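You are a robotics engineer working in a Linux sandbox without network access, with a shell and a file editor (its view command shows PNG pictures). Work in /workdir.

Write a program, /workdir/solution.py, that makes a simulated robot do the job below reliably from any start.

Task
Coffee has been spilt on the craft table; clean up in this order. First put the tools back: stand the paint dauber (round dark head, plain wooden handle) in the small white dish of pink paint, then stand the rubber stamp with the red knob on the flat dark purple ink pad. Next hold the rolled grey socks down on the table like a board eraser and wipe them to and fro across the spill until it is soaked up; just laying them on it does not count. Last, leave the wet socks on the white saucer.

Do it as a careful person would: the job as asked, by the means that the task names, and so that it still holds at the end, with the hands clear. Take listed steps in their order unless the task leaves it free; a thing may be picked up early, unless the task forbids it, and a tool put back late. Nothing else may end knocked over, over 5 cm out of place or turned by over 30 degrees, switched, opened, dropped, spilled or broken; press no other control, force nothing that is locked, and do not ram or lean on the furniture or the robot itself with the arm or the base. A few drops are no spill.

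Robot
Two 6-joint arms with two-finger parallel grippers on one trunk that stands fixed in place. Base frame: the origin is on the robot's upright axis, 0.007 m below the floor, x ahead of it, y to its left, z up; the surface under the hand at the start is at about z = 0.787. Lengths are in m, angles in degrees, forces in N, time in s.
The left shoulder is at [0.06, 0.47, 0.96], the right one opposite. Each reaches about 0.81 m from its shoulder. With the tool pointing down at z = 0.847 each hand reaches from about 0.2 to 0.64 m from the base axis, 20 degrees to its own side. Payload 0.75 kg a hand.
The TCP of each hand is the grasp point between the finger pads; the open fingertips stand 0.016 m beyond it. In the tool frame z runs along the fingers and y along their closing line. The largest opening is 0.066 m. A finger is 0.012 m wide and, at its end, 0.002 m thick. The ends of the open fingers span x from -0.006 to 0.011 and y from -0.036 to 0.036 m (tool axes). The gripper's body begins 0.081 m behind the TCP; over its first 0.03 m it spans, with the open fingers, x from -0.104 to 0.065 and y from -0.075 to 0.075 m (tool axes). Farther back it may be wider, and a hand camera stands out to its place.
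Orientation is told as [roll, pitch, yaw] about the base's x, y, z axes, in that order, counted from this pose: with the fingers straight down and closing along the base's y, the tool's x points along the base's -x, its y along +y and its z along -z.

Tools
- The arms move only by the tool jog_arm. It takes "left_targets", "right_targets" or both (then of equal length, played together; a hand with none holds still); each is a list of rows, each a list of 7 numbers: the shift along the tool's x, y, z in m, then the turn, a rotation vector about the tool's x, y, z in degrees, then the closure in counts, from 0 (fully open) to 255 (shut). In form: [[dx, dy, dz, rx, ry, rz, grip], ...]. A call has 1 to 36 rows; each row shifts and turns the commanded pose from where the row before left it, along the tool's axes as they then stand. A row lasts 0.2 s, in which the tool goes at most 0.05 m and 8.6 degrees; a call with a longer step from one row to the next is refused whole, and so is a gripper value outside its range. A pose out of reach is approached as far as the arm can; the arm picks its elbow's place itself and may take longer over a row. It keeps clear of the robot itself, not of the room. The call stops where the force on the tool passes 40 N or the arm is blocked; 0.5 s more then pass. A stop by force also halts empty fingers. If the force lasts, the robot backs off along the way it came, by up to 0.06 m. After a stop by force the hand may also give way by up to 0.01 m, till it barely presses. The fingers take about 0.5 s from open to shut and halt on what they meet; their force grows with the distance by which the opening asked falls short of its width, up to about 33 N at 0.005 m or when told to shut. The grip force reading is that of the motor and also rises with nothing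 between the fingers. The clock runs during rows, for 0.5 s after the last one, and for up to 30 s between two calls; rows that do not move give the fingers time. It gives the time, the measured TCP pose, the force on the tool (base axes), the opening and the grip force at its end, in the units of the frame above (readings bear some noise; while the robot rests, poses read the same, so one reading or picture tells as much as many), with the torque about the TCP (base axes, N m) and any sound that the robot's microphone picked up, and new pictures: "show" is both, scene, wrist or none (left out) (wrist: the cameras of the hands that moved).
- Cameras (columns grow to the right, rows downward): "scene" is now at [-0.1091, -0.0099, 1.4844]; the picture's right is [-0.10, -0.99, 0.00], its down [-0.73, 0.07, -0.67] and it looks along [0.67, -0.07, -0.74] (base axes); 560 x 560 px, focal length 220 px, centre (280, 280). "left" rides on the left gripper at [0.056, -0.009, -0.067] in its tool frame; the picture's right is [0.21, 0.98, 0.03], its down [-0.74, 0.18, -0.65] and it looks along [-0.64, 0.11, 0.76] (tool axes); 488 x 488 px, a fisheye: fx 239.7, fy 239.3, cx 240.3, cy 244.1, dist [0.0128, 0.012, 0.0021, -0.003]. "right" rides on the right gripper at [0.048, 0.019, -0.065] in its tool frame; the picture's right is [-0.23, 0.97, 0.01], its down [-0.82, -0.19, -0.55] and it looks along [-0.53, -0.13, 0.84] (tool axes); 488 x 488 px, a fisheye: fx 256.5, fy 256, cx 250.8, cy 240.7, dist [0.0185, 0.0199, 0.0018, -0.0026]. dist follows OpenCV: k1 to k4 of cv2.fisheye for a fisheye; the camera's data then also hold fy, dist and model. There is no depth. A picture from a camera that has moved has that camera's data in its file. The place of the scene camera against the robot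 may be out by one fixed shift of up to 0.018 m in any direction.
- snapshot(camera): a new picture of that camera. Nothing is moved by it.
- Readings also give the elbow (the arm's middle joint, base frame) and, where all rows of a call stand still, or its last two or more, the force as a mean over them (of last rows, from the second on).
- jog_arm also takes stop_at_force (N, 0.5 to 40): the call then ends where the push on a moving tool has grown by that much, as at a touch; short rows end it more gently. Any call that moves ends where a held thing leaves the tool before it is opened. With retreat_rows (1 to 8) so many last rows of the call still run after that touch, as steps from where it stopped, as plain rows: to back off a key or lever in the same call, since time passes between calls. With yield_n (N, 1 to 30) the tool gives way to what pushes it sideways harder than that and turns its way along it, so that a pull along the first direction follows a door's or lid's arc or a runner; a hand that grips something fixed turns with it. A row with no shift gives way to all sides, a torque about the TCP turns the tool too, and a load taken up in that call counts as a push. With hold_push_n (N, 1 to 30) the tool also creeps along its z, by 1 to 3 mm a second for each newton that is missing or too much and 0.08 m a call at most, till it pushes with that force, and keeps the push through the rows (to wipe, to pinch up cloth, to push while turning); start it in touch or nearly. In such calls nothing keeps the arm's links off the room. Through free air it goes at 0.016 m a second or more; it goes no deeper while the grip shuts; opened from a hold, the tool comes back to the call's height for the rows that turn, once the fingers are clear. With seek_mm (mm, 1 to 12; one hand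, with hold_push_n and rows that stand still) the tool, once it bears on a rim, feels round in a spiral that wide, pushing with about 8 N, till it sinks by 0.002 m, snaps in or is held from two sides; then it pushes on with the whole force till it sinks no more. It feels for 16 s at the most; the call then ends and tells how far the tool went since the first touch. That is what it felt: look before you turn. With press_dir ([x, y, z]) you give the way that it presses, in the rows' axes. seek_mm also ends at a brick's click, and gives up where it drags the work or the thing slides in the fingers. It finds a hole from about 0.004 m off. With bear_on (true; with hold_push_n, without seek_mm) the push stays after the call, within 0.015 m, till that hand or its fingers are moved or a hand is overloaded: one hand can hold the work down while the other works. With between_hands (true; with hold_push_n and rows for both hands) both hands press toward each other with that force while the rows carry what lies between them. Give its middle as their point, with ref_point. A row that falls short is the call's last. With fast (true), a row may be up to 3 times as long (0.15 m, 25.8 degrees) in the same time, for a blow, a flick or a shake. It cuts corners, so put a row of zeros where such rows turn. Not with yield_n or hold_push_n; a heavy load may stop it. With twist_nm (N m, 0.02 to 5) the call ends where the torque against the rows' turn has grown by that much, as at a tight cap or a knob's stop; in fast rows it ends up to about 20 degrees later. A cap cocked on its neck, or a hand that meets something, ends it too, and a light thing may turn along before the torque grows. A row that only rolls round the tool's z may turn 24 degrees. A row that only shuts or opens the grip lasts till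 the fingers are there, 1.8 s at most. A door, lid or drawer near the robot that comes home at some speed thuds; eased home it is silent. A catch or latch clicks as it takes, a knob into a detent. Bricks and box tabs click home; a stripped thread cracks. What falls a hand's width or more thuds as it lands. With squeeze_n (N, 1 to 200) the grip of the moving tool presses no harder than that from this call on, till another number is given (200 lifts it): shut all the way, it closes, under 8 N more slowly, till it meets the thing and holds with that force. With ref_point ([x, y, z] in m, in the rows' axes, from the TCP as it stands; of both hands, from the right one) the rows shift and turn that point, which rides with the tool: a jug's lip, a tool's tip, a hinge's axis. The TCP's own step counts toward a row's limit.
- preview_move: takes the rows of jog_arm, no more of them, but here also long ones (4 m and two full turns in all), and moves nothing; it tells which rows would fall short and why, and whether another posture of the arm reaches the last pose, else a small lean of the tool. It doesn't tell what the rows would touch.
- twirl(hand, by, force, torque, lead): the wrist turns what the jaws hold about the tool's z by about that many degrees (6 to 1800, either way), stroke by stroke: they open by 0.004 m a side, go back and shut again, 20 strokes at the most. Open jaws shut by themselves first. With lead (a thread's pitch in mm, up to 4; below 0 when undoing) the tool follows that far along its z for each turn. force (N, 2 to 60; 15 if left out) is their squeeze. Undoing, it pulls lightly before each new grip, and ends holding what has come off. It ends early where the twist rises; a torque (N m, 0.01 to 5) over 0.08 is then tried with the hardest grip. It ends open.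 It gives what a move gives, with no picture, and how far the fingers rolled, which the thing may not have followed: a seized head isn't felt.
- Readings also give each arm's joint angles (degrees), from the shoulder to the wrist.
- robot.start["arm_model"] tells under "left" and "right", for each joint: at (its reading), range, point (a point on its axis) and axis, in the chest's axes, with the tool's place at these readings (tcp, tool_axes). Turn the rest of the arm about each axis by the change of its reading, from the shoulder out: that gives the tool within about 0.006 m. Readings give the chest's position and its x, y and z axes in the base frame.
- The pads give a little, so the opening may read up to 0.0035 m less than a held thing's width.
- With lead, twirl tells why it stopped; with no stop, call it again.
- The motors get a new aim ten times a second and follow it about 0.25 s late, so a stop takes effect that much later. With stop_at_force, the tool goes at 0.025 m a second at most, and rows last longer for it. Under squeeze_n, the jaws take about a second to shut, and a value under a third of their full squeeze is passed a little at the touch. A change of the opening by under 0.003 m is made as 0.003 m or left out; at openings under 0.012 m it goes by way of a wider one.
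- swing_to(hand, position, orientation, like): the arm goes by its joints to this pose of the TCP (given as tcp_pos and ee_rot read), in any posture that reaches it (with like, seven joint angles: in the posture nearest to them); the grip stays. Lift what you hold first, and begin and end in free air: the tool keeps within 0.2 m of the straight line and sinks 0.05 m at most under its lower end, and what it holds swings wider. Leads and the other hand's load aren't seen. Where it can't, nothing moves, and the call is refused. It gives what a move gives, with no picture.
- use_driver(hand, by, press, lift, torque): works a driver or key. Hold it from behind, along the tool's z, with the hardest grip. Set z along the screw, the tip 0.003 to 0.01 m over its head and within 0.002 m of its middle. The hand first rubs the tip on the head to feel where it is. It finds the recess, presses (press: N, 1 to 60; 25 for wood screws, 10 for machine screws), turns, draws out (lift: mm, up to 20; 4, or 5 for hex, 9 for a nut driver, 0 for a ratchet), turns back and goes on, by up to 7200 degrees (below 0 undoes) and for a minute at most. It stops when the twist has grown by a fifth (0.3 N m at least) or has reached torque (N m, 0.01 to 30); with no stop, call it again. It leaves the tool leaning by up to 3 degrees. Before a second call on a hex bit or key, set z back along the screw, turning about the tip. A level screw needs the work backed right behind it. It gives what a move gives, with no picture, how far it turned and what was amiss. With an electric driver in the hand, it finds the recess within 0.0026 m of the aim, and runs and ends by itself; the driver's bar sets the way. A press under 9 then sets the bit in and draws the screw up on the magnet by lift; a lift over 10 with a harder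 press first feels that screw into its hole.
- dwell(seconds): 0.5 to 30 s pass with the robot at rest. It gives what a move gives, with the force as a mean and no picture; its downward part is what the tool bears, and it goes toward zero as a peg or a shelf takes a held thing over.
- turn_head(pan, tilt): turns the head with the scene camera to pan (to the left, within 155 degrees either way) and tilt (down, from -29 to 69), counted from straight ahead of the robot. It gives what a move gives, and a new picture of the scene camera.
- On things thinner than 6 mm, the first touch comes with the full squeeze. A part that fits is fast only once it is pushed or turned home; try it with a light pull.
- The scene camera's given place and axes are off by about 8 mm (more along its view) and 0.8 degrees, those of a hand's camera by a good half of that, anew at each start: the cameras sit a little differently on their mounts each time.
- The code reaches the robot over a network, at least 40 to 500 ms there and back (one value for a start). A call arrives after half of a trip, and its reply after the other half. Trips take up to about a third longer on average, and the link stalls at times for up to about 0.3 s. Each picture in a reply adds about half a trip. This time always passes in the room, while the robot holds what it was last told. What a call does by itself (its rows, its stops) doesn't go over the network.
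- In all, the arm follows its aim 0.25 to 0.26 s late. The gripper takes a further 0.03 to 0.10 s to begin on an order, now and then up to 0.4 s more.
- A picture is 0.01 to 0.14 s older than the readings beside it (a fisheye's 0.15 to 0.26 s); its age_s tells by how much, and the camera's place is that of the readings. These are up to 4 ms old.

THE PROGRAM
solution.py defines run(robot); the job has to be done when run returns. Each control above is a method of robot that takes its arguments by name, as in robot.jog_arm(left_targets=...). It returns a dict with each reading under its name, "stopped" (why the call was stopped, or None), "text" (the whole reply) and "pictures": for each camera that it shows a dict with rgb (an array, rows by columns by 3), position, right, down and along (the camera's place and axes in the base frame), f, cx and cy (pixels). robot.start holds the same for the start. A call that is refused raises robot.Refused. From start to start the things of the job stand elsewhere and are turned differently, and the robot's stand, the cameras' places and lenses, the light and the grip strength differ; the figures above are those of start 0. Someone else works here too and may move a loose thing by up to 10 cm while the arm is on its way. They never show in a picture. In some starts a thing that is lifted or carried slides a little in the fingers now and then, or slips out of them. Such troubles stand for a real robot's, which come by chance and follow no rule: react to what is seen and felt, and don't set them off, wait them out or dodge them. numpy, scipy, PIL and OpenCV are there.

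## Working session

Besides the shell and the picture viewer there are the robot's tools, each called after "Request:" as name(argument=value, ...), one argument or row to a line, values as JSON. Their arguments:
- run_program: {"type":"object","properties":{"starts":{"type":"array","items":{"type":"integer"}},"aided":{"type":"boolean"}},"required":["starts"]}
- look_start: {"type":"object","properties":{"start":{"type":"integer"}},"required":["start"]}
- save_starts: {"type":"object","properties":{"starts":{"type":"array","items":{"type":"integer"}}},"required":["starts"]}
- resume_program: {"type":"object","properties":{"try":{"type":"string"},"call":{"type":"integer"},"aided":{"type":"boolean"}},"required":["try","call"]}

Start 0 reads:
time: 0.0
left_tcp_pos: [0.3363, 0.111, 0.9867]
left_ee_rot: [0.7, 0.5, 0.0]
left_ft_force: [-0.8, -0.7, 0.7]
left_wrist_torque: [0.01, 0.07, -0.01]
left_opening: 0.0661
left_finger_force: 0.1
left_joint angles: [52.4, 19.9, 0.0, 76.9, 0.0, 84.1, 52.4]
left_elbow: [0.156, 0.3449, 1.2221]
right_tcp_pos: [0.319, -0.1542, 1.0702]
right_ee_rot: [-0.4, 0.4, 0.1]
right_ft_force: [0.3, -0.5, -0.1]
right_wrist_torque: [-0.04, 0.09, 0.02]
right_opening: 0.0661
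right_finger_force: 0.0
right_joint angles: [50.6, 10.1, 0.0, 75.0, 0.1, 95.4, 50.5]
right_elbow: [0.1308, -0.384, 1.2449]
chest position: [-0.0001, -0.0001, 0.96]
chest axes: [[1.0, 0.0, 0.0], [0.0, 1.0, 0.0], [0.0, 0.0, 1.0]]
head pan, tilt: [-5.8, 47.6]
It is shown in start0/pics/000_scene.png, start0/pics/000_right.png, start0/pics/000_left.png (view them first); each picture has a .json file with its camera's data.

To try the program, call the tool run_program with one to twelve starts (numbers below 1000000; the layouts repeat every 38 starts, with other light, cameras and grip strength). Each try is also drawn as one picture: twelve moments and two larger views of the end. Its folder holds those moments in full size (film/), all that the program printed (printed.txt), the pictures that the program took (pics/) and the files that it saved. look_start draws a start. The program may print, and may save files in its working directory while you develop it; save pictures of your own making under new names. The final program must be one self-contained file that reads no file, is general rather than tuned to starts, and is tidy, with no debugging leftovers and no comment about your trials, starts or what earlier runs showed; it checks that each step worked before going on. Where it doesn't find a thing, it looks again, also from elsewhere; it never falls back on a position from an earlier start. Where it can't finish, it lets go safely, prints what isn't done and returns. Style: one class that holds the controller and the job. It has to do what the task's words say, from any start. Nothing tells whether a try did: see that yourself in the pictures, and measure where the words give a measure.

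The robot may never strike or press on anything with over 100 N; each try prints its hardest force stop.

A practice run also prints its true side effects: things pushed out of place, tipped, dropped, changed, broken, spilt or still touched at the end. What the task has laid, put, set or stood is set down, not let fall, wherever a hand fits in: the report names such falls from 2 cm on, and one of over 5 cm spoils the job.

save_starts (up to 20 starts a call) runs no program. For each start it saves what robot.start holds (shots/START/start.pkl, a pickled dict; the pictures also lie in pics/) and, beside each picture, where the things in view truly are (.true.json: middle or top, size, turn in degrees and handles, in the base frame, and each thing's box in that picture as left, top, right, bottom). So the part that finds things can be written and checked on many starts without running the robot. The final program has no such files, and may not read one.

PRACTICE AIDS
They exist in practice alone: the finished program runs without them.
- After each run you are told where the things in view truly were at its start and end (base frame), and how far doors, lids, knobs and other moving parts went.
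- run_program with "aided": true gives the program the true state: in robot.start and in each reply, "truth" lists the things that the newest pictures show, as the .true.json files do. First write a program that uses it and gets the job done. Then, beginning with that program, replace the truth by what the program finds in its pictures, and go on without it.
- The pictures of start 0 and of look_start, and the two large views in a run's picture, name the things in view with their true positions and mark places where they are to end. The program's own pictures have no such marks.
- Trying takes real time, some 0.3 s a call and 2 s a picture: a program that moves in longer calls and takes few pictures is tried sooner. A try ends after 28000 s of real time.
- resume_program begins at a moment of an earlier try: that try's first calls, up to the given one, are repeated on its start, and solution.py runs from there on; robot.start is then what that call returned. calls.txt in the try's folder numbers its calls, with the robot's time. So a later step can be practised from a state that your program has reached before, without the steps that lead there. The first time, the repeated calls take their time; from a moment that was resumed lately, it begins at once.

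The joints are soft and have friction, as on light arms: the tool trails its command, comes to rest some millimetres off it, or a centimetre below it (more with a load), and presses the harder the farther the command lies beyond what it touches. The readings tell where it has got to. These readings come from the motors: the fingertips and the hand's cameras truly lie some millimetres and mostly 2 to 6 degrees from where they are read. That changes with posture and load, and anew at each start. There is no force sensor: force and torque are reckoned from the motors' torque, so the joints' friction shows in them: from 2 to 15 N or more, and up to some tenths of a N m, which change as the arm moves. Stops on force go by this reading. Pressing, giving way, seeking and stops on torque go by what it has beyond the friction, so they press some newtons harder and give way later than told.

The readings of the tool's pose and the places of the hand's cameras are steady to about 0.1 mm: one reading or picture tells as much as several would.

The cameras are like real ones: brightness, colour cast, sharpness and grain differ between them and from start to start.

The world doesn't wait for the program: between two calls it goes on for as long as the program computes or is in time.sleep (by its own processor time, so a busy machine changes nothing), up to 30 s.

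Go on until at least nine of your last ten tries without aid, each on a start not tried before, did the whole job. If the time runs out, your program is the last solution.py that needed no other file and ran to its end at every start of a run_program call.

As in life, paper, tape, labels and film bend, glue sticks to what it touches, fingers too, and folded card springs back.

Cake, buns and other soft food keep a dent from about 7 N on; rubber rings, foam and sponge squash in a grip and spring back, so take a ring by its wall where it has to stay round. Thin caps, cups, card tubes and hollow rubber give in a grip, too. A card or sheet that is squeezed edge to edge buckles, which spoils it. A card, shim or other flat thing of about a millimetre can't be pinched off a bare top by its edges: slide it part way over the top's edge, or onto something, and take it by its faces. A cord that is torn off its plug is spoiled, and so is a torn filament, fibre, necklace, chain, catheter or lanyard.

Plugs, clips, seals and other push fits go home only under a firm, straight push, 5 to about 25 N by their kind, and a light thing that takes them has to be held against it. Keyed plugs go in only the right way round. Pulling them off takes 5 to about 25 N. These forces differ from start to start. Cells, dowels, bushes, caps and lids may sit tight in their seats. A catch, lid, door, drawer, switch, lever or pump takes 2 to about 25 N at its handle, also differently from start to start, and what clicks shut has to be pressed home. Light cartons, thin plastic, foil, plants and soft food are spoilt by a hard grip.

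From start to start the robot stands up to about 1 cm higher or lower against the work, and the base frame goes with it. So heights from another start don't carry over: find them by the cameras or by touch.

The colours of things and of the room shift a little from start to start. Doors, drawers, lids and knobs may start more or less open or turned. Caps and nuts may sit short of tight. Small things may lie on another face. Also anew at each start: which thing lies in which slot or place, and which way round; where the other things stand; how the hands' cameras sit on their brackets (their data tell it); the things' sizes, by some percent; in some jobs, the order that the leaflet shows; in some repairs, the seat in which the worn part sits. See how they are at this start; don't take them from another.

```bash
cd /workdir; ls -laR . | head -50; cat start0/pics/*.json; nproc; free -g; python3 -c "import cv2, numpy, scipy; print(cv2.__version__, numpy.__version__, scipy.__version__)"; pip list 2>/dev/null
```

```text
.:
total 16
drwxr-xr-x  4 agent agent 4096 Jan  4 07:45 .
drwxr-xr-x 22 root  root  4096 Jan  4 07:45 ..
drwxr-xr-x  2 agent agent 4096 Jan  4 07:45 pics
drwxr-xr-x  3 agent agent 4096 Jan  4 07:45 start0

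./pics:
total 8
drwxr-xr-x 2 agent agent 4096 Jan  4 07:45 .
drwxr-xr-x 4 agent agent 4096 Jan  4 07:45 ..

./start0:
total 12
drwxr-xr-x 3 agent agent 4096 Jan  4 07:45 .
drwxr-xr-x 4 agent agent 4096 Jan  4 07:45 ..
drwxr-xr-x 2 agent agent 4096 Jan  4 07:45 pics

./start0/pics:
total 1172
drwxr-xr-x 2 agent agent   4096 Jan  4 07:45 .
drwxr-xr-x 3 agent agent   4096 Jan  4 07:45 ..
-rw-r--r-- 1 agent agent    269 Jan  1  1970 000_left.json
-rw-r--r-- 1 agent agent 342704 Jan  1  1970 000_left.png
-rw-r--r-- 1 agent agent    277 Jan  1  1970 000_right.json
-rw-r--r-- 1 agent agent 329917 Jan  1  1970 000_right.png
-rw-r--r-- 1 agent agent    200 Jan  1  1970 000_scene.json
-rw-r--r-- 1 agent agent 502567 Jan  1  1970 000_scene.png
{"position": [0.281, 0.102, 1.0536], "right": [-0.2075, 0.9781, -0.0189], "down": [0.7468, 0.1708, 0.6426], "along": [0.6318, 0.1193, -0.766], "f": 239.7, "cx": 240.3, "cy": 244.1, "fy": 239.3, "dist": [0.0128, 0.012, 0.0021, -0.003], "model": "fisheye", "age_s": 0.22}{"position": [0.2712, -0.1336, 1.1352], "right": [0.2275, 0.9736, -0.0166], "down": [0.8191, -0.1821, 0.5439], "along": [0.5266, -0.1374, -0.8389], "f": 256.5, "cx": 250.8, "cy": 240.7, "fy": 256.0, "dist": [0.0185, 0.0199, 0.0018, -0.0026], "model": "fisheye", "age_s": 0.221}{"position": [-0.1091, -0.0099, 1.4844], "right": [-0.1011, -0.9949, 0.0], "down": [-0.7342, 0.0746, -0.6748], "along": [0.6714, -0.0682, -0.738], "f": 219.5, "cx": 280.0, "cy": 280.0, "age_s": 0.016}2
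               total        used        free      shared  buff/cache   available
Mem:               3           0           3           0           0           3
Swap:              0           0           0
4.12.0 2.3.5 1.16.1
```

View /workdir/start0/pics/000_scene.png

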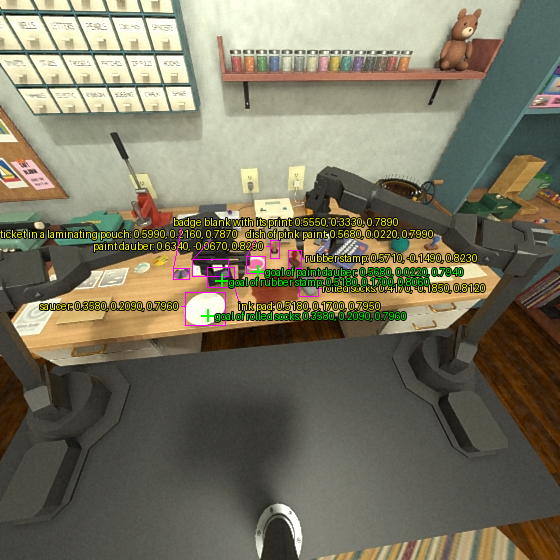

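View /workdir/start0/pics/000_right.png

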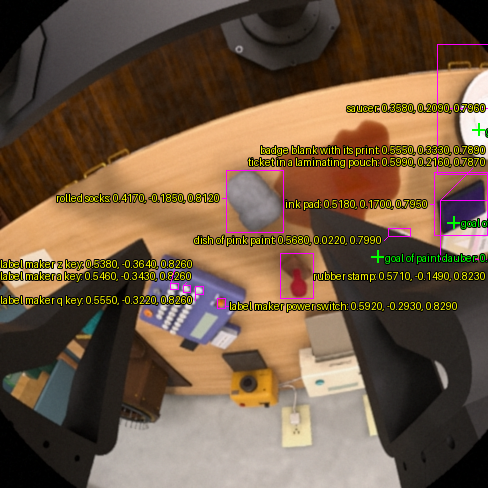

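View /workdir/start0/pics/000_left.png

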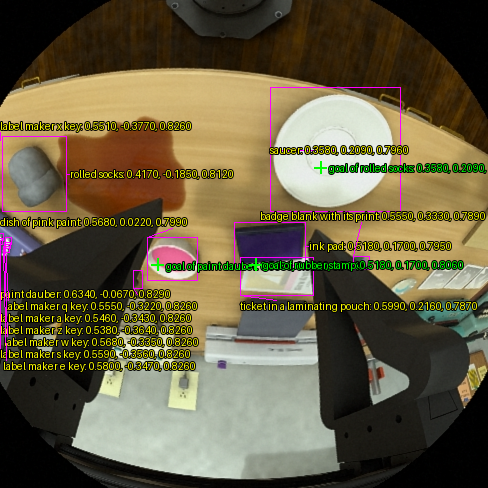

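Request:
save_starts(
  starts=[0,1,2,3,4,5,6,7,8,9,10,11,12,13,14,15,16,17,18,19],
)

```text
shots/0: start.pkl, pics/000_scene.true.json, pics/000_right.true.json, pics/000_left.true.json
shots/1: start.pkl, pics/000_scene.true.json, pics/000_right.true.json, pics/000_left.true.json
shots/2: start.pkl, pics/000_scene.true.json, pics/000_right.true.json, pics/000_left.true.json
shots/3: start.pkl, pics/000_scene.true.json, pics/000_right.true.json, pics/000_left.true.json
shots/4: start.pkl, pics/000_scene.true.json, pics/000_right.true.json, pics/000_left.true.json
shots/5: start.pkl, pics/000_scene.true.json, pics/000_right.true.json, pics/000_left.true.json
shots/6: start.pkl, pics/000_scene.true.json, pics/000_right.true.json, pics/000_left.true.json
shots/7: start.pkl, pics/000_scene.true.json, pics/000_right.true.json, pics/000_left.true.json
shots/8: start.pkl, pics/000_scene.true.json, pics/000_right.true.json, pics/000_left.true.json
shots/9: start.pkl, pics/000_scene.true.json, pics/000_right.true.json, pics/000_left.true.json
shots/10: start.pkl, pics/000_scene.true.json, pics/000_right.true.json, pics/000_left.true.json
shots/11: start.pkl, pics/000_scene.true.json, pics/000_right.true.json, pics/000_left.true.json
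shots/12: start.pkl, pics/000_scene.true.json, pics/000_right.true.json, pics/000_left.true.json
shots/13: start.pkl, pics/000_scene.true.json, pics/000_right.true.json, pics/000_left.true.json
shots/14: start.pkl, pics/000_scene.true.json, pics/000_right.true.json, pics/000_left.true.json
shots/15: start.pkl, pics/000_scene.true.json, pics/000_right.true.json, pics/000_left.true.json
shots/16: start.pkl, pics/000_scene.true.json, pics/000_right.true.json, pics/000_left.true.json
shots/17: start.pkl, pics/000_scene.true.json, pics/000_right.true.json, pics/000_left.true.json
shots/18: start.pkl, pics/000_scene.true.json, pics/000_right.true.json, pics/000_left.true.json
shots/19: start.pkl, pics/000_scene.true.json, pics/000_right.true.json, pics/000_left.true.json
```

```bash
cd /workdir; ls shots shots/0 shots/0/* pics | head -80; cat shots/0/pics/*scene*.true.json
```

```text
shots/0/start.pkl

pics:

shots:
0
1
10
11
12
13
14
15
16
17
18
19
2
3
4
5
6
7
8
9

shots/0:
pics
start.pkl

shots/0/pics:
000_left.json
000_left.png
000_left.true.json
000_right.json
000_right.png
000_right.true.json
000_scene.json
000_scene.png
000_scene.true.json
{"time_s": 0.0, "things": [{"name": "paint dauber", "centre": [0.634, -0.067, 0.829], "size": [0.04, 0.04, 0.085], "yaw": -115.0, "tilt": 0, "foot_top_z": [0.787, 0.872], "box": [270, 240, 279, 258]}, {"name": "dish of pink paint", "centre": [0.568, 0.022, 0.799], "size": [0.084, 0.082, 0.025], "yaw": 50.0, "tilt": 0, "foot_top_z": [0.787, 0.812], "box": [246, 256, 265, 273]}, {"name": "rubber stamp", "centre": [0.571, -0.149, 0.823], "size": [0.054, 0.032, 0.072], "yaw": 28.0, "tilt": 0, "foot_top_z": [0.787, 0.859], "box": [288, 250, 301, 268]}, {"name": "ink pad", "centre": [0.518, 0.17, 0.795], "size": [0.1, 0.07, 0.015], "yaw":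 106.0, "tilt": 1, "foot_top_z": [0.787, 0.803], "box": [207, 267, 234, 287]}, {"name": "rolled socks", "centre": [0.417, -0.185, 0.812], "size": [0.056, 0.08, 0.05], "yaw": 110.0, "tilt": 0, "foot_top_z": [0.787, 0.837], "box": [299, 275, 318, 296]}, {"name": "saucer", "centre": [0.358, 0.209, 0.796], "size": [0.142, 0.14, 0.019], "yaw": -167.0, "tilt": 0, "foot_top_z": [0.787, 0.806], "box": [185, 292, 225, 325]}, {"name": "ticket in a laminating pouch", "centre": [0.599, 0.216, 0.787], "size": [0.11, 0.15, 0.001], "yaw": -178.0, "tilt": 0, "foot_top_z": [0.787, 0.788], "box": [192, 259, 228, 276]}, {"name": "badge blank with its print", "centre": [0.555, 0.333, 0.789], "size": [0.058, 0.058, 0.005], "yaw": 98.0, "tilt": 0, "foot_top_z": [0.787, 0.792], "box": [173, 268, 189, 279]}, {"name": "label maker q key", "centre": [0.555, -0.322, 0.826], "handles": [[0.555, -0.322, 0.829]], "moves": "slides", "axis": [0.0, 0.0, -1.0], "now": -0.0, "shut_open": [0.0, 0.003]}, {"name": "label maker a key", "centre": [0.546, -0.343, 0.826], "handles": [[0.546, -0.343, 0.829]], "moves": "slides", "axis": [0.0, 0.0, -1.0], "now": -0.0, "shut_open": [0.0, 0.003]}, {"name": "label maker z key", "centre": [0.538, -0.364, 0.826], "handles": [[0.538, -0.364, 0.829]], "moves": "slides", "axis": [0.0, 0.0, -1.0], "now": -0.0, "shut_open": [0.0, 0.003]}, {"name": "label maker power switch", "centre": [0.592, -0.293, 0.829], "handles": [[0.592, -0.293, 0.83]], "moves": "slides", "axis": [0.71, -0.71, 0.0], "now": 0.0, "shut_open": [0.0, 0.014]}, {"name": "label maker w key", "centre": [0.568, -0.335, 0.826], "handles": [[0.568, -0.335, 0.829]], "moves": "slides", "axis": [0.0, 0.0, -1.0], "now": -0.0, "shut_open": [0.0, 0.003]}, {"name": "label maker s key", "centre": [0.559, -0.356, 0.826],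 "handles": [[0.559, -0.356, 0.829]], "moves": "slides", "axis": [0.0, 0.0, -1.0], "now": -0.0, "shut_open": [0.0, 0.003]}, {"name": "label maker x key", "centre": [0.551, -0.377, 0.826], "handles": [[0.551, -0.377, 0.829]], "moves": "slides", "axis": [0.0, 0.0, -1.0], "now": -0.0, "shut_open": [0.0, 0.003]}, {"name": "label maker e key", "centre": [0.58, -0.347, 0.826], "handles": [[0.58, -0.347, 0.829]], "moves": "slides", "axis": [0.0, 0.0, -1.0], "now": -0.0, "shut_open": [0.0, 0.003]}]}
```

```bash
cd /workdir; cat > dump.py <<'E'
import json,glob,pickle,sys
for s in range(20):
    th={}
    for c in ['scene','left','right']:
        for t in json.load(open(f'shots/{s}/pics/000_{c}.true.json'))['things']:
            th[t['name']]=t
    d=pickle.load(open(f'shots/{s}/start.pkl','rb'))
    print('==',s, d['left_tcp_pos'], d['right_tcp_pos'], d['head pan, tilt'], d['chest position'])
    for n,t in th.items():
        if 'key' in n: continue
        print('  ',n,t['centre'],t.get('size'),t.get('yaw'),t.get('tilt'),t.get('foot_top_z'))
E
python3 dump.py; python3 -c "
import pickle
d=pickle.load(open('/workdir/shots/0/start.pkl','rb'))
for k,v in d.items():
    if k=='pictures':
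        for c,p in v.items(): print(c,{a:(b if a!='rgb' else b.shape) for a,b in p.items()})
    else: print(repr(k),v)
"
```

```text
== 0 [0.3363, 0.111, 0.9867] [0.319, -0.1542, 1.0702] [-5.8, 47.6] [-0.0001, -0.0001, 0.96]
   paint dauber [0.634, -0.067, 0.829] [0.04, 0.04, 0.085] -115.0 0 [0.787, 0.872]
   dish of pink paint [0.568, 0.022, 0.799] [0.084, 0.082, 0.025] 50.0 0 [0.787, 0.812]
   rubber stamp [0.571, -0.149, 0.823] [0.054, 0.032, 0.072] 28.0 0 [0.787, 0.859]
   ink pad [0.518, 0.17, 0.795] [0.1, 0.07, 0.015] 106.0 1 [0.787, 0.803]
   rolled socks [0.417, -0.185, 0.812] [0.056, 0.08, 0.05] 110.0 0 [0.787, 0.837]
   saucer [0.358, 0.209, 0.796] [0.142, 0.14, 0.019] -167.0 0 [0.787, 0.806]
   ticket in a laminating pouch [0.599, 0.216, 0.787] [0.11, 0.15, 0.001] -178.0 0 [0.787, 0.788]
   badge blank with its print [0.555, 0.333, 0.789] [0.058, 0.058, 0.005] 98.0 0 [0.787, 0.792]
   label maker power switch [0.592, -0.293, 0.829] None None None None
== 1 [0.4125, 0.2311, 1.0152] [0.3338, -0.1175, 0.9881] [8.4, 48.9] [0.0, -0.0002, 0.9598]
   paint dauber [0.57, -0.003, 0.83] [0.04, 0.04, 0.085] 55.0 0 [0.787, 0.872]
   dish of pink paint [0.543, 0.119, 0.8] [0.084, 0.082, 0.025] 102.0 0 [0.787, 0.812]
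   rubber stamp [0.517, -0.057, 0.823] [0.054, 0.032, 0.072] -175.0 0 [0.787, 0.859]
   ink pad [0.487, 0.232, 0.795] [0.1, 0.07, 0.015] 103.0 0 [0.787, 0.802]
   rolled socks [0.467, -0.194, 0.812] [0.056, 0.08, 0.05] 97.0 0 [0.787, 0.837]
   saucer [0.345, 0.324, 0.797] [0.149, 0.147, 0.02] -173.0 0 [0.787, 0.807]
   ticket in a laminating pouch [0.581, 0.303, 0.788] [0.11, 0.15, 0.001] -174.0 0 [0.787, 0.788]
   label maker clear button [0.559, -0.313, 0.826] None None None None
   label maker power switch [0.625, -0.211, 0.829] None None None None
== 2 [0.3421, 0.0925, 1.0427] [0.3299, -0.2565, 1.0762] [-3.4, 47.6] [-0.0001, 0.0001, 0.9598]
   paint dauber [0.464, -0.143, 0.819] [0.04, 0.04, 0.085] 46.0 0 [0.777, 0.862]
   dish of pink paint [0.51, -0.054, 0.789] [0.084, 0.082, 0.025] -39.0 0 [0.777, 0.802]
   rubber stamp [0.559, -0.197, 0.813] [0.054, 0.032, 0.072] 89.0 0 [0.777, 0.849]
   ink pad [0.44, 0.132, 0.785] [0.1, 0.07, 0.015] 75.0 1 [0.777, 0.793]
   rolled socks [0.305, -0.254, 0.802] [0.056, 0.08, 0.05] -2.0 0 [0.777, 0.827]
   saucer [0.301, 0.13, 0.787] [0.143, 0.141, 0.019] 170.0 0 [0.777, 0.796]
   label maker clear button [0.513, -0.32, 0.816] None None None None
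   label maker print button [0.484, -0.394, 0.816] None None None None
   ticket in a laminating pouch [0.537, 0.16, 0.777] [0.11, 0.15, 0.001] 180.0 0 [0.777, 0.778]
== 3 [0.3458, 0.0779, 1.0325] [0.3235, -0.2654, 1.0752] [-22.3, 53.9] [0.0, 0.0001, 0.9599]
   paint dauber [0.455, -0.052, 0.824] [0.04, 0.04, 0.085] -149.0 0 [0.781, 0.866]
   dish of pink paint [0.535, -0.052, 0.793] [0.084, 0.082, 0.025] 69.0 0 [0.781, 0.806]
   rubber stamp [0.488, -0.193, 0.817] [0.054, 0.032, 0.072] -71.0 0 [0.781, 0.853]
   ink pad [0.466, 0.09, 0.789] [0.1, 0.07, 0.015] 75.0 0 [0.781, 0.796]
   rolled socks [0.311, -0.481, 0.806] [0.056, 0.08, 0.05] 144.0 0 [0.781, 0.831]
   saucer [0.323, 0.069, 0.792] [0.157, 0.154, 0.021] 77.0 0 [0.781, 0.802]
   label maker power switch [0.518, -0.385, 0.823] None None None None
   ticket in a laminating pouch [0.573, 0.123, 0.782] [0.11, 0.15, 0.001] 175.0 0 [0.781, 0.782]
   label maker clear button [0.437, -0.475, 0.82] None None None None
== 4 [0.2832, 0.0642, 1.0602] [0.3518, -0.2715, 1.0998] [-23.7, 59.7] [0.0001, 0.0, 0.96]
   paint dauber [0.44, -0.21, 0.816] [0.04, 0.04, 0.085] 173.0 0 [0.774, 0.859]
   dish of pink paint [0.494, -0.004, 0.786] [0.084, 0.082, 0.025] 6.0 0 [0.774, 0.799]
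   rubber stamp [0.533, -0.166, 0.81] [0.054, 0.032, 0.072] -118.0 0 [0.774, 0.846]
   ink pad [0.417, 0.14, 0.781] [0.1, 0.07, 0.015] 98.0 0 [0.774, 0.789]
   rolled socks [0.301, -0.474, 0.799] [0.056, 0.08, 0.05] 62.0 0 [0.774, 0.824]
   saucer [0.299, 0.053, 0.784] [0.152, 0.149, 0.02] -110.0 0 [0.774, 0.794]
   label maker print button [0.469, -0.385, 0.813] None None None None
   label maker clear button [0.533, -0.337, 0.813] None None None None
== 5 [0.2871, 0.0443, 1.0623] [0.3496, -0.3383, 1.0817] [-3.3, 57.2] [-0.0, 0.0, 0.9601]
   paint dauber [0.526, -0.336, 0.818] [0.04, 0.04, 0.085] 35.0 0 [0.776, 0.861]
   dish of pink paint [0.527, -0.067, 0.788] [0.084, 0.082, 0.025] -83.0 0 [0.776, 0.801]
   rubber stamp [0.47, -0.225, 0.812] [0.054, 0.032, 0.072] -1.0 0 [0.776, 0.848]
   ink pad [0.449, 0.057, 0.783] [0.1, 0.07, 0.015] 72.0 0 [0.776, 0.791]
   rolled socks [0.297, -0.283, 0.801] [0.056, 0.08, 0.05] 13.0 0 [0.776, 0.826]
   saucer [0.342, 0.168, 0.786] [0.155, 0.153, 0.021] -22.0 0 [0.776, 0.797]
   label maker clear button [0.496, -0.519, 0.815] None None None None
== 6 [0.3264, 0.1381, 1.0093] [0.3632, -0.2073, 1.0523] [-0.8, 47.4] [-0.0, 0.0, 0.9601]
   paint dauber [0.579, -0.082, 0.817] [0.04, 0.04, 0.085] -169.0 0 [0.775, 0.86]
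   dish of pink paint [0.549, 0.011, 0.787] [0.084, 0.082, 0.025] -99.0 0 [0.775, 0.8]
   rubber stamp [0.508, -0.185, 0.811] [0.054, 0.032, 0.072] 55.0 0 [0.775, 0.847]
   ink pad [0.462, 0.143, 0.782] [0.1, 0.07, 0.015] 96.0 0 [0.775, 0.79]
   rolled socks [0.398, -0.336, 0.8] [0.056, 0.08, 0.05] 126.0 0 [0.775, 0.825]
   saucer [0.332, 0.226, 0.785] [0.157, 0.155, 0.021] -78.0 0 [0.775, 0.796]
   ticket in a laminating pouch [0.557, 0.199, 0.775] [0.11, 0.15, 0.001] -178.0 0 [0.775, 0.776]
   label maker power switch [0.599, -0.326, 0.817] None None None None
   label maker [0.643, -0.431, 0.792] [0.275, 0.218, 0.035] -57.0 0 [0.775, 0.81]
   badge blank with its print [0.627, 0.362, 0.777] [0.058, 0.058, 0.005] 155.0 0 [0.775, 0.78]
== 7 [0.4115, 0.2491, 1.0217] [0.3496, -0.6872, 0.9637] [-2.0, 45.4] [-0.0, -0.0001, 0.96]
   paint dauber [0.531, -0.057, 0.82] [0.04, 0.04, 0.085] 12.0 0 [0.778, 0.863]
   dish of pink paint [0.493, 0.128, 0.79] [0.084, 0.082, 0.025] -180.0 0 [0.778, 0.802]
   rubber stamp [0.596, -0.727, 0.814] [0.054, 0.032, 0.072] -85.0 0 [0.778, 0.85]
   ink pad [0.426, 0.258, 0.785] [0.1, 0.07, 0.015] 76.0 0 [0.778, 0.793]
   rolled socks [0.337, -0.341, 0.803] [0.056, 0.08, 0.05] -148.0 0 [0.778, 0.828]
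   saucer [0.292, 0.3, 0.787] [0.142, 0.14, 0.019] 27.0 0 [0.778, 0.797]
   gift card [0.443, -0.819, 0.778] [0.127, 0.076, 0.001] -83.0 0 [0.778, 0.778]
   ticket in a laminating pouch [0.537, 0.302, 0.778] [0.11, 0.15, 0.001] -175.0 0 [0.778, 0.779]
   badge blank with its print [0.487, 0.587, 0.78] [0.058, 0.058, 0.005] -124.0 0 [0.778, 0.783]
   yarn ball [0.59, -0.526, 0.813] [0.072, 0.072, 0.07] 30.0 0 [0.778, 0.848]
   knitting mill yarn guide [0.733, -0.628, 0.96] None None None None
   laminator mode dial [0.804, 0.228, 0.871] None None None None
== 8 [0.271, 0.1051, 1.0887] [0.2999, -0.1887, 1.0934] [-6.2, 50.9] [0.0002, -0.0, 0.9601]
   paint dauber [0.537, -0.087, 0.824] [0.04, 0.04, 0.085] 172.0 0 [0.782, 0.867]
   dish of pink paint [0.469, 0.026, 0.794] [0.084, 0.082, 0.025] 156.0 0 [0.782, 0.806]
   rubber stamp [0.439, -0.227, 0.818] [0.054, 0.032, 0.072] 79.0 0 [0.782, 0.854]
   ink pad [0.466, 0.151, 0.789] [0.1, 0.07, 0.015] 75.0 0 [0.782, 0.797]
   rolled socks [0.264, -0.301, 0.807] [0.056, 0.08, 0.05] -157.0 0 [0.782, 0.832]
   saucer [0.328, 0.158, 0.791] [0.144, 0.142, 0.019] -17.0 0 [0.782, 0.801]
   label maker power switch [0.519, -0.335, 0.824] None None None None
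   label maker clear button [0.458, -0.44, 0.82] None None None None
== 9 [0.2694, 0.1079, 1.0619] [0.3158, -0.1604, 1.0325] [2.5, 49.8] [-0.0001, -0.0001, 0.96]
   paint dauber [0.554, -0.045, 0.813] [0.04, 0.04, 0.085] 180.0 0 [0.77, 0.855]
   dish of pink paint [0.527, 0.047, 0.782] [0.084, 0.082, 0.025] 112.0 0 [0.77, 0.795]
   rubber stamp [0.602, -0.097, 0.806] [0.054, 0.032, 0.072] -148.0 0 [0.77, 0.842]
   ink pad [0.479, 0.18, 0.778] [0.1, 0.07, 0.015] 100.0 0 [0.77, 0.785]
   rolled socks [0.496, -0.356, 0.795] [0.056, 0.08, 0.05] 7.0 0 [0.77, 0.82]
   saucer [0.329, 0.277, 0.78] [0.148, 0.146, 0.02] 176.0 0 [0.77, 0.79]
   label maker clear button [0.582, -0.304, 0.809] None None None None
   label maker print button [0.594, -0.383, 0.809] None None None None
   ticket in a laminating pouch [0.574, 0.217, 0.771] [0.11, 0.15, 0.001] -176.0 0 [0.77, 0.771]
   label maker power switch [0.687, -0.243, 0.812] None None None None
   badge blank with its print [0.533, 0.324, 0.773] [0.058, 0.058, 0.005] 144.0 0 [0.77, 0.775]
== 10 [0.3952, 0.4707, 1.036] [0.3249, -0.3634, 1.0934] [-31.6, 51.7] [-0.0, 0.0001, 0.9599]
   paint dauber [0.469, -0.332, 0.831] [0.04, 0.04, 0.085] 105.0 0 [0.789, 0.874]
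   dish of pink paint [0.498, -0.223, 0.801] [0.084, 0.082, 0.025] -112.0 0 [0.789, 0.814]
   rubber stamp [0.408, -0.407, 0.825] [0.054, 0.032, 0.072] 63.0 0 [0.789, 0.861]
   ink pad [0.48, -0.076, 0.797] [0.1, 0.07, 0.015] 79.0 1 [0.789, 0.805]
   rolled socks [0.272, -0.655, 0.814] [0.056, 0.08, 0.05] -114.0 0 [0.789, 0.839]
   saucer [0.348, 0.011, 0.799] [0.148, 0.145, 0.02] -84.0 0 [0.789, 0.809]
   plywood door sign [0.431, 0.398, 0.795] [0.15, 0.1, 0.012] -96.0 0 [0.789, 0.801]
   ticket in a laminating pouch [0.45, 0.572, 0.789] [0.11, 0.15, 0.001] -96.0 0 [0.789, 0.79]
   coaster with a transfer [0.586, 0.341, 0.791] [0.095, 0.095, 0.004] -93.0 0 [0.789, 0.793]
   label maker power switch [0.526, -0.511, 0.831] None None None None
   heat press heat dial [0.713, 0.382, 0.843] None None None None
== 11 [0.3651, 0.2051, 1.0416] [0.3421, -0.0888, 0.9745] [-1.6, 49.0] [-0.0002, -0.0, 0.9601]
   paint dauber [0.48, -0.084, 0.818] [0.04, 0.04, 0.085] 101.0 0 [0.775, 0.86]
   dish of pink paint [0.548, 0.104, 0.788] [0.084, 0.082, 0.025] 128.0 0 [0.775, 0.8]
   rubber stamp [0.543, -0.001, 0.811] [0.054, 0.032, 0.072] -39.0 0 [0.775, 0.847]
   ink pad [0.498, 0.262, 0.783] [0.1, 0.07, 0.015] 95.0 1 [0.775, 0.791]
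   rolled socks [0.429, -0.324, 0.8] [0.056, 0.08, 0.05] 7.0 0 [0.775, 0.825]
   saucer [0.35, 0.23, 0.785] [0.148, 0.145, 0.02] -80.0 0 [0.775, 0.795]
   label maker clear button [0.5, -0.258, 0.814] None None None None
== 12 [0.2886, 0.0299, 1.0366] [0.3994, -0.3545, 1.0916] [-9.2, 58.2] [-0.0001, -0.0, 0.9599]
   paint dauber [0.533, -0.118, 0.823] [0.04, 0.04, 0.085] 65.0 0 [0.781, 0.866]
   dish of pink paint [0.503, -0.017, 0.793] [0.084, 0.082, 0.025] -27.0 0 [0.781, 0.805]
   rubber stamp [0.444, -0.288, 0.817] [0.054, 0.032, 0.072] 178.0 0 [0.781, 0.853]
   ink pad [0.456, 0.093, 0.788] [0.1, 0.07, 0.015] -93.0 0 [0.781, 0.796]
   rolled socks [0.454, -0.46, 0.806] [0.056, 0.08, 0.05] 11.0 0 [0.781, 0.831]
   saucer [0.326, 0.141, 0.791] [0.151, 0.149, 0.02] -104.0 0 [0.781, 0.801]
   label maker clear button [0.519, -0.387, 0.819] None None None None
   label maker print button [0.527, -0.466, 0.819] None None None None
== 13 [0.352, 0.0414, 0.9925] [0.4499, -0.3093, 1.0213] [-12.6, 59.3] [0.0001, -0.0, 0.9602]
   paint dauber [0.523, -0.243, 0.815] [0.04, 0.04, 0.085] 87.0 0 [0.772, 0.857]
   dish of pink paint [0.546, -0.053, 0.784] [0.084, 0.082, 0.025] 161.0 0 [0.772, 0.797]
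   rubber stamp [0.511, -0.165, 0.808] [0.054, 0.032, 0.072] -76.0 0 [0.772, 0.844]
   ink pad [0.486, 0.095, 0.781] [0.1, 0.07, 0.015] 89.0 0 [0.773, 0.788]
   rolled socks [0.338, -0.366, 0.797] [0.056, 0.08, 0.05] -13.0 0 [0.772, 0.822]
   saucer [0.346, 0.062, 0.783] [0.156, 0.154, 0.021] -107.0 0 [0.772, 0.793]
   label maker clear button [0.55, -0.383, 0.811] None None None None
   label maker print button [0.508, -0.451, 0.811] None None None None
== 14 [0.3494, 0.0613, 1.0311] [0.341, -0.2428, 1.0575] [-10.0, 59.2] [-0.0001, -0.0002, 0.9601]
   paint dauber [0.442, -0.3, 0.821] [0.04, 0.04, 0.085] 131.0 0 [0.779, 0.864]
   dish of pink paint [0.484, -0.028, 0.791] [0.084, 0.082, 0.025] -52.0 0 [0.779, 0.803]
   rubber stamp [0.54, -0.149, 0.815] [0.054, 0.032, 0.072] 166.0 0 [0.779, 0.851]
   ink pad [0.422, 0.082, 0.786] [0.1, 0.07, 0.015] 85.0 0 [0.779, 0.794]
   rolled socks [0.241, -0.3, 0.804] [0.056, 0.08, 0.05] -108.0 0 [0.779, 0.829]
   saucer [0.291, 0.144, 0.789] [0.151, 0.149, 0.02] -5.0 0 [0.779, 0.799]
   label maker power switch [0.493, -0.395, 0.821] None None None None
   ticket in a laminating pouch [0.532, 0.124, 0.779] [0.11, 0.15, 0.001] 179.0 0 [0.779, 0.78]
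== 15 [0.334, 0.1177, 1.0204] [0.3156, -0.1589, 1.036] [7.8, 54.2] [0.0001, 0.0002, 0.9598]
   paint dauber [0.53, -0.077, 0.814] [0.04, 0.04, 0.085] -141.0 0 [0.771, 0.856]
   dish of pink paint [0.571, 0.007, 0.783] [0.084, 0.082, 0.025] 0.0 0 [0.771, 0.796]
   rubber stamp [0.516, -0.264, 0.807] [0.054, 0.032, 0.072] -71.0 0 [0.771, 0.843]
   ink pad [0.384, 0.075, 0.779] [0.1, 0.07, 0.015] -133.0 0 [0.771, 0.786]
   rolled socks [0.432, -0.296, 0.796] [0.056, 0.08, 0.05] -121.0 0 [0.771, 0.821]
   saucer [0.317, 0.262, 0.78] [0.139, 0.137, 0.019] 85.0 0 [0.771, 0.79]
   ticket in a laminating pouch [0.569, 0.173, 0.772] [0.11, 0.15, 0.001] -176.0 0 [0.771, 0.772]
   badge blank with its print [0.574, 0.361, 0.774] [0.058, 0.058, 0.005] 101.0 0 [0.771, 0.776]
   label maker power switch [0.589, -0.312, 0.813] None None None None
== 16 [0.3232, 0.146, 1.0405] [0.3132, -0.1655, 1.0649] [3.6, 51.0] [-0.0002, 0.0001, 0.96]
   paint dauber [0.533, -0.032, 0.822] [0.04, 0.04, 0.085] 84.0 0 [0.78, 0.865]
   dish of pink paint [0.482, 0.092, 0.792] [0.084, 0.082, 0.025] -149.0 0 [0.78, 0.805]
   rubber stamp [0.563, -0.181, 0.816] [0.054, 0.032, 0.072] 59.0 0 [0.78, 0.852]
   ink pad [0.472, 0.209, 0.788] [0.1, 0.07, 0.015] 90.0 1 [0.78, 0.796]
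   rolled socks [0.47, -0.2, 0.805] [0.056, 0.08, 0.05] 157.0 0 [0.78, 0.83]
   saucer [0.34, 0.193, 0.79] [0.148, 0.146, 0.02] 107.0 0 [0.78, 0.8]
   ticket in a laminating pouch [0.558, 0.237, 0.78] [0.11, 0.15, 0.001] -177.0 0 [0.78, 0.781]
   label maker print button [0.525, -0.361, 0.819] None None None None
   label maker clear button [0.571, -0.295, 0.819] None None None None
   badge blank with its print [0.524, 0.42, 0.782] [0.058, 0.058, 0.005] 157.0 0 [0.78, 0.785]
   label maker [0.607, -0.404, 0.797] [0.275, 0.218, 0.035] -125.0 0 [0.78, 0.815]
== 17 [0.2793, 0.0796, 1.0682] [0.3206, -0.1508, 1.0533] [-8.5, 44.7] [-0.0001, 0.0001, 0.96]
   paint dauber [0.537, -0.086, 0.829] [0.04, 0.04, 0.085] -164.0 0 [0.786, 0.871]
   dish of pink paint [0.594, 0.065, 0.799] [0.084, 0.082, 0.025] -45.0 0 [0.786, 0.811]
   rubber stamp [0.549, -0.154, 0.822] [0.054, 0.032, 0.072] -38.0 0 [0.786, 0.858]
   ink pad [0.466, 0.22, 0.794] [0.1, 0.07, 0.015] 97.0 0 [0.786, 0.801]
   rolled socks [0.344, -0.3, 0.811] [0.056, 0.08, 0.05] -103.0 0 [0.786, 0.836]
   saucer [0.341, 0.178, 0.796] [0.149, 0.147, 0.02] 172.0 0 [0.786, 0.806]
   label maker clear button [0.523, -0.317, 0.825] None None None None
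== 18 [0.2845, 0.0571, 1.0672] [0.362, -0.2096, 1.0539] [-12.1, 59.8] [0.0001, -0.0002, 0.96]
   paint dauber [0.45, -0.212, 0.817] [0.04, 0.04, 0.085] 35.0 0 [0.774, 0.859]
   dish of pink paint [0.49, 0.026, 0.787] [0.084, 0.082, 0.025] -26.0 0 [0.774, 0.799]
   rubber stamp [0.511, -0.098, 0.81] [0.054, 0.032, 0.072] 75.0 0 [0.774, 0.846]
   ink pad [0.456, 0.157, 0.782] [0.1, 0.07, 0.015] 91.0 1 [0.774, 0.79]
   rolled socks [0.482, -0.43, 0.799] [0.056, 0.08, 0.05] 175.0 0 [0.774, 0.824]
   saucer [0.322, 0.173, 0.784] [0.154, 0.152, 0.021] 89.0 0 [0.774, 0.795]
   label maker clear button [0.571, -0.32, 0.813] None None None None
   label maker [0.652, -0.401, 0.792] [0.275, 0.218, 0.035] -99.0 0 [0.774, 0.809]
   ticket in a laminating pouch [0.544, 0.179, 0.775] [0.11, 0.15, 0.001] -176.0 0 [0.774, 0.775]
== 19 [0.3296, 0.1304, 1.0513] [0.3074, -0.176, 1.0696] [-0.6, 41.0] [-0.0, -0.0, 0.9598]
   paint dauber [0.55, -0.087, 0.823] [0.04, 0.04, 0.085] -121.0 0 [0.781, 0.866]
   dish of pink paint [0.578, 0.026, 0.793] [0.084, 0.082, 0.025] -141.0 0 [0.781, 0.806]
   rubber stamp [0.538, -0.264, 0.817] [0.054, 0.032, 0.072] 19.0 0 [0.781, 0.853]
   ink pad [0.473, 0.24, 0.789] [0.1, 0.07, 0.015] -89.0 1 [0.781, 0.797]
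   rolled socks [0.498, -0.213, 0.806] [0.056, 0.08, 0.05] -63.0 0 [0.781, 0.831]
   saucer [0.379, 0.085, 0.79] [0.139, 0.136, 0.018] 100.0 0 [0.781, 0.799]
   ticket in a laminating pouch [0.57, 0.199, 0.781] [0.11, 0.15, 0.001] -173.0 0 [0.781, 0.782]
   label maker clear button [0.556, -0.383, 0.82] None None None None
'stopped' None
'text' time: 0.0
left_tcp_pos: [0.3363, 0.111, 0.9867]
left_ee_rot: [0.7, 0.5, 0.0]
left_ft_force: [-0.8, -0.7, 0.7]
left_wrist_torque: [0.01, 0.07, -0.01]
left_opening: 0.0661
left_finger_force: 0.1
left_joint angles: [52.4, 19.9, 0.0, 76.9, 0.0, 84.1, 52.4]
left_elbow: [0.156, 0.3449, 1.2221]
right_tcp_pos: [0.319, -0.1542, 1.0702]
right_ee_rot: [-0.4, 0.4, 0.1]
right_ft_force: [0.3, -0.5, -0.1]
right_wrist_torque: [-0.04, 0.09, 0.02]
right_opening: 0.0661
right_finger_force: 0.0
right_joint angles: [50.6, 10.1, 0.0, 75.0, 0.1, 95.4, 50.5]
right_elbow: [0.1308, -0.384, 1.2449]
chest position: [-0.0001, -0.0001, 0.96]
chest axes: [[1.0, 0.0, 0.0], [0.0, 1.0, 0.0], [0.0, 0.0, 1.0]]
head pan, tilt: [-5.8, 47.6]
'time' 0.0
'left_tcp_pos' [0.3363, 0.111, 0.9867]
'left_ee_rot' [0.7, 0.5, 0.0]
'left_ft_force' [-0.8, -0.7, 0.7]
'left_wrist_torque' [0.01, 0.07, -0.01]
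'left_opening' 0.0661
'left_finger_force' 0.1
'left_joint angles' [52.4, 19.9, 0.0, 76.9, 0.0, 84.1, 52.4]
'left_elbow' [0.156, 0.3449, 1.2221]
'right_tcp_pos' [0.319, -0.1542, 1.0702]
'right_ee_rot' [-0.4, 0.4, 0.1]
'right_ft_force' [0.3, -0.5, -0.1]
'right_wrist_torque' [-0.04, 0.09, 0.02]
'right_opening' 0.0661
'right_finger_force' 0.0
'right_joint angles' [50.6, 10.1, 0.0, 75.0, 0.1, 95.4, 50.5]
'right_elbow' [0.1308, -0.384, 1.2449]
'chest position' [-0.0001, -0.0001, 0.96]
'chest axes' [[1.0, 0.0, 0.0], [0.0, 1.0, 0.0], [0.0, 0.0, 1.0]]
'head pan, tilt' [-5.8, 47.6]
scene {'position': array([-0.1091, -0.0099,  1.4844]), 'right': array([-0.1011, -0.9949,  0.    ]), 'down': array([-0.7342,  0.0746, -0.6748]), 'along': array([ 0.6714, -0.0682, -0.738 ]), 'f': 219.5, 'cx': 280.0, 'cy': 280.0, 'age_s': 0.016, 'rgb': (560, 560, 3)}
right {'position': array([ 0.2712, -0.1336,  1.1352]), 'right': array([ 0.2275,  0.9736, -0.0166]), 'down': array([ 0.8191, -0.1821,  0.5439]), 'along': array([ 0.5266, -0.1374, -0.8389]), 'f': 256.5, 'cx': 250.8, 'cy': 240.7, 'fy': 256.0, 'dist': array([ 0.0185,  0.0199,  0.0018, -0.0026]), 'model': 'fisheye', 'age_s': 0.221, 'rgb': (488, 488, 3)}
left {'position': array([0.281 , 0.102 , 1.0536]), 'right': array([-0.2075,  0.9781, -0.0189]), 'down': array([0.7468, 0.1708, 0.6426]), 'along': array([ 0.6318,  0.1193, -0.766 ]), 'f': 239.7, 'cx': 240.3, 'cy': 244.1, 'fy': 239.3, 'dist': array([ 0.0128,  0.012 ,  0.0021, -0.003 ]), 'model': 'fisheye', 'age_s': 0.22, 'rgb': (488, 488, 3)}
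'arm_model' {'left': {'at': [52.43, 19.9, 0.0, 76.89, -0.02, 84.06, 52.39], 'range': [[-175.0, 175.0], [-104.0, 70.0], [0.0, 0.0], [2.0, 178.0], [-175.0, 175.0], [-105.0, 126.0], [-175.0, 175.0]], 'point': [[0.06, 0.47, -0.0481], [0.06, 0.47, 0.0], [0.06, 0.47, 0.0], [0.1564, 0.3447, 0.2618], [0.2775, 0.1873, 0.2382], [0.338, 0.1086, 0.2264], [0.3371, 0.1098, 0.1216]], 'axis': [[0.0, 0.0, -1.0], [0.7927, 0.6097, 0.0], [0.0, 0.0, 0.0], [0.7927, 0.6097, 0.0], [-0.6054, 0.7871, 0.1181], [0.7927, 0.6096, 0.0003], [0.0087, -0.0119, 0.9999]], 'slides': [False, False, False, False, False, False, False], 'tcp': [0.3363, 0.1109, 0.0267], 'tool_axes': [[-1.0, 0.0, 0.0079], [0.0001, 0.9999, 0.0119], [-0.0079, 0.0119, -0.9999]]}, 'right': {'at': [50.62, 10.14, 0.0, 75.05, 0.05, 95.39, 50.47], 'range': [[-175.0, 175.0], [-104.0, 70.0], [0.0, 0.0], [2.0, 178.0], [-175.0, 175.0], [-105.0, 126.0], [-175.0, 175.0]], 'point': [[0.06, -0.47, -0.048], [0.06, -0.47, 0.0], [0.06, -0.47, 0.0], [0.1307, -0.3839, 0.2848], [0.2571, -0.2298, 0.3016], [0.3204, -0.1528, 0.31], [0.3196, -0.1535, 0.2053]], 'axis': [[0.0, 0.0, 1.0], [-0.773, 0.6344, 0.0], [0.0, 0.0, 0.0], [-0.773, 0.6344, 0.0], [0.6322, 0.7702, 0.084], [-0.773, 0.6344, 0.0009], [-0.007, -0.0071, -1.0]], 'slides': [False, False, False, False, False, False, False], 'tcp': [0.319, -0.1542, 0.1103], 'tool_axes': [[-1.0, -0.002, 0.0062], [-0.002, 1.0, -0.0071], [-0.0062, -0.0071, -1.0]]}}
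```

```bash
cd /workdir; mkdir -p v; cat > mont.py <<'E'
import cv2,numpy as np,sys
def mont(files,out,cols=4,sz=None,rot=False):
    ims=[]
    for f in files:
        im=cv2.imread(f) if isinstance(f,str) else f
        if rot: im=im[::-1,::-1].copy()
        if sz: im=cv2.resize(im,sz,interpolation=cv2.INTER_AREA if im.shape[1]>sz[0] else cv2.INTER_CUBIC)
        ims.append(im)
    while len(ims)%cols: ims.append(np.zeros_like(ims[0]))
    cv2.imwrite(out,np.vstack([np.hstack(ims[i:i+cols]) for i in range(0,len(ims),cols)]))
if __name__=='__main__':
    mont([f'shots/{s}/pics/000_right.png' for s in range(12)],'v/r.png',rot=True)
    mont([f'shots/{s}/pics/000_left.png' for s in range(12)],'v/l.png',rot=True)
    mont([f'shots/{s}/pics/000_scene.png' for s in (0,3,7,10,15,19)],'v/s.png',cols=3)
E
python3 mont.py
```

```text
(no output)
```

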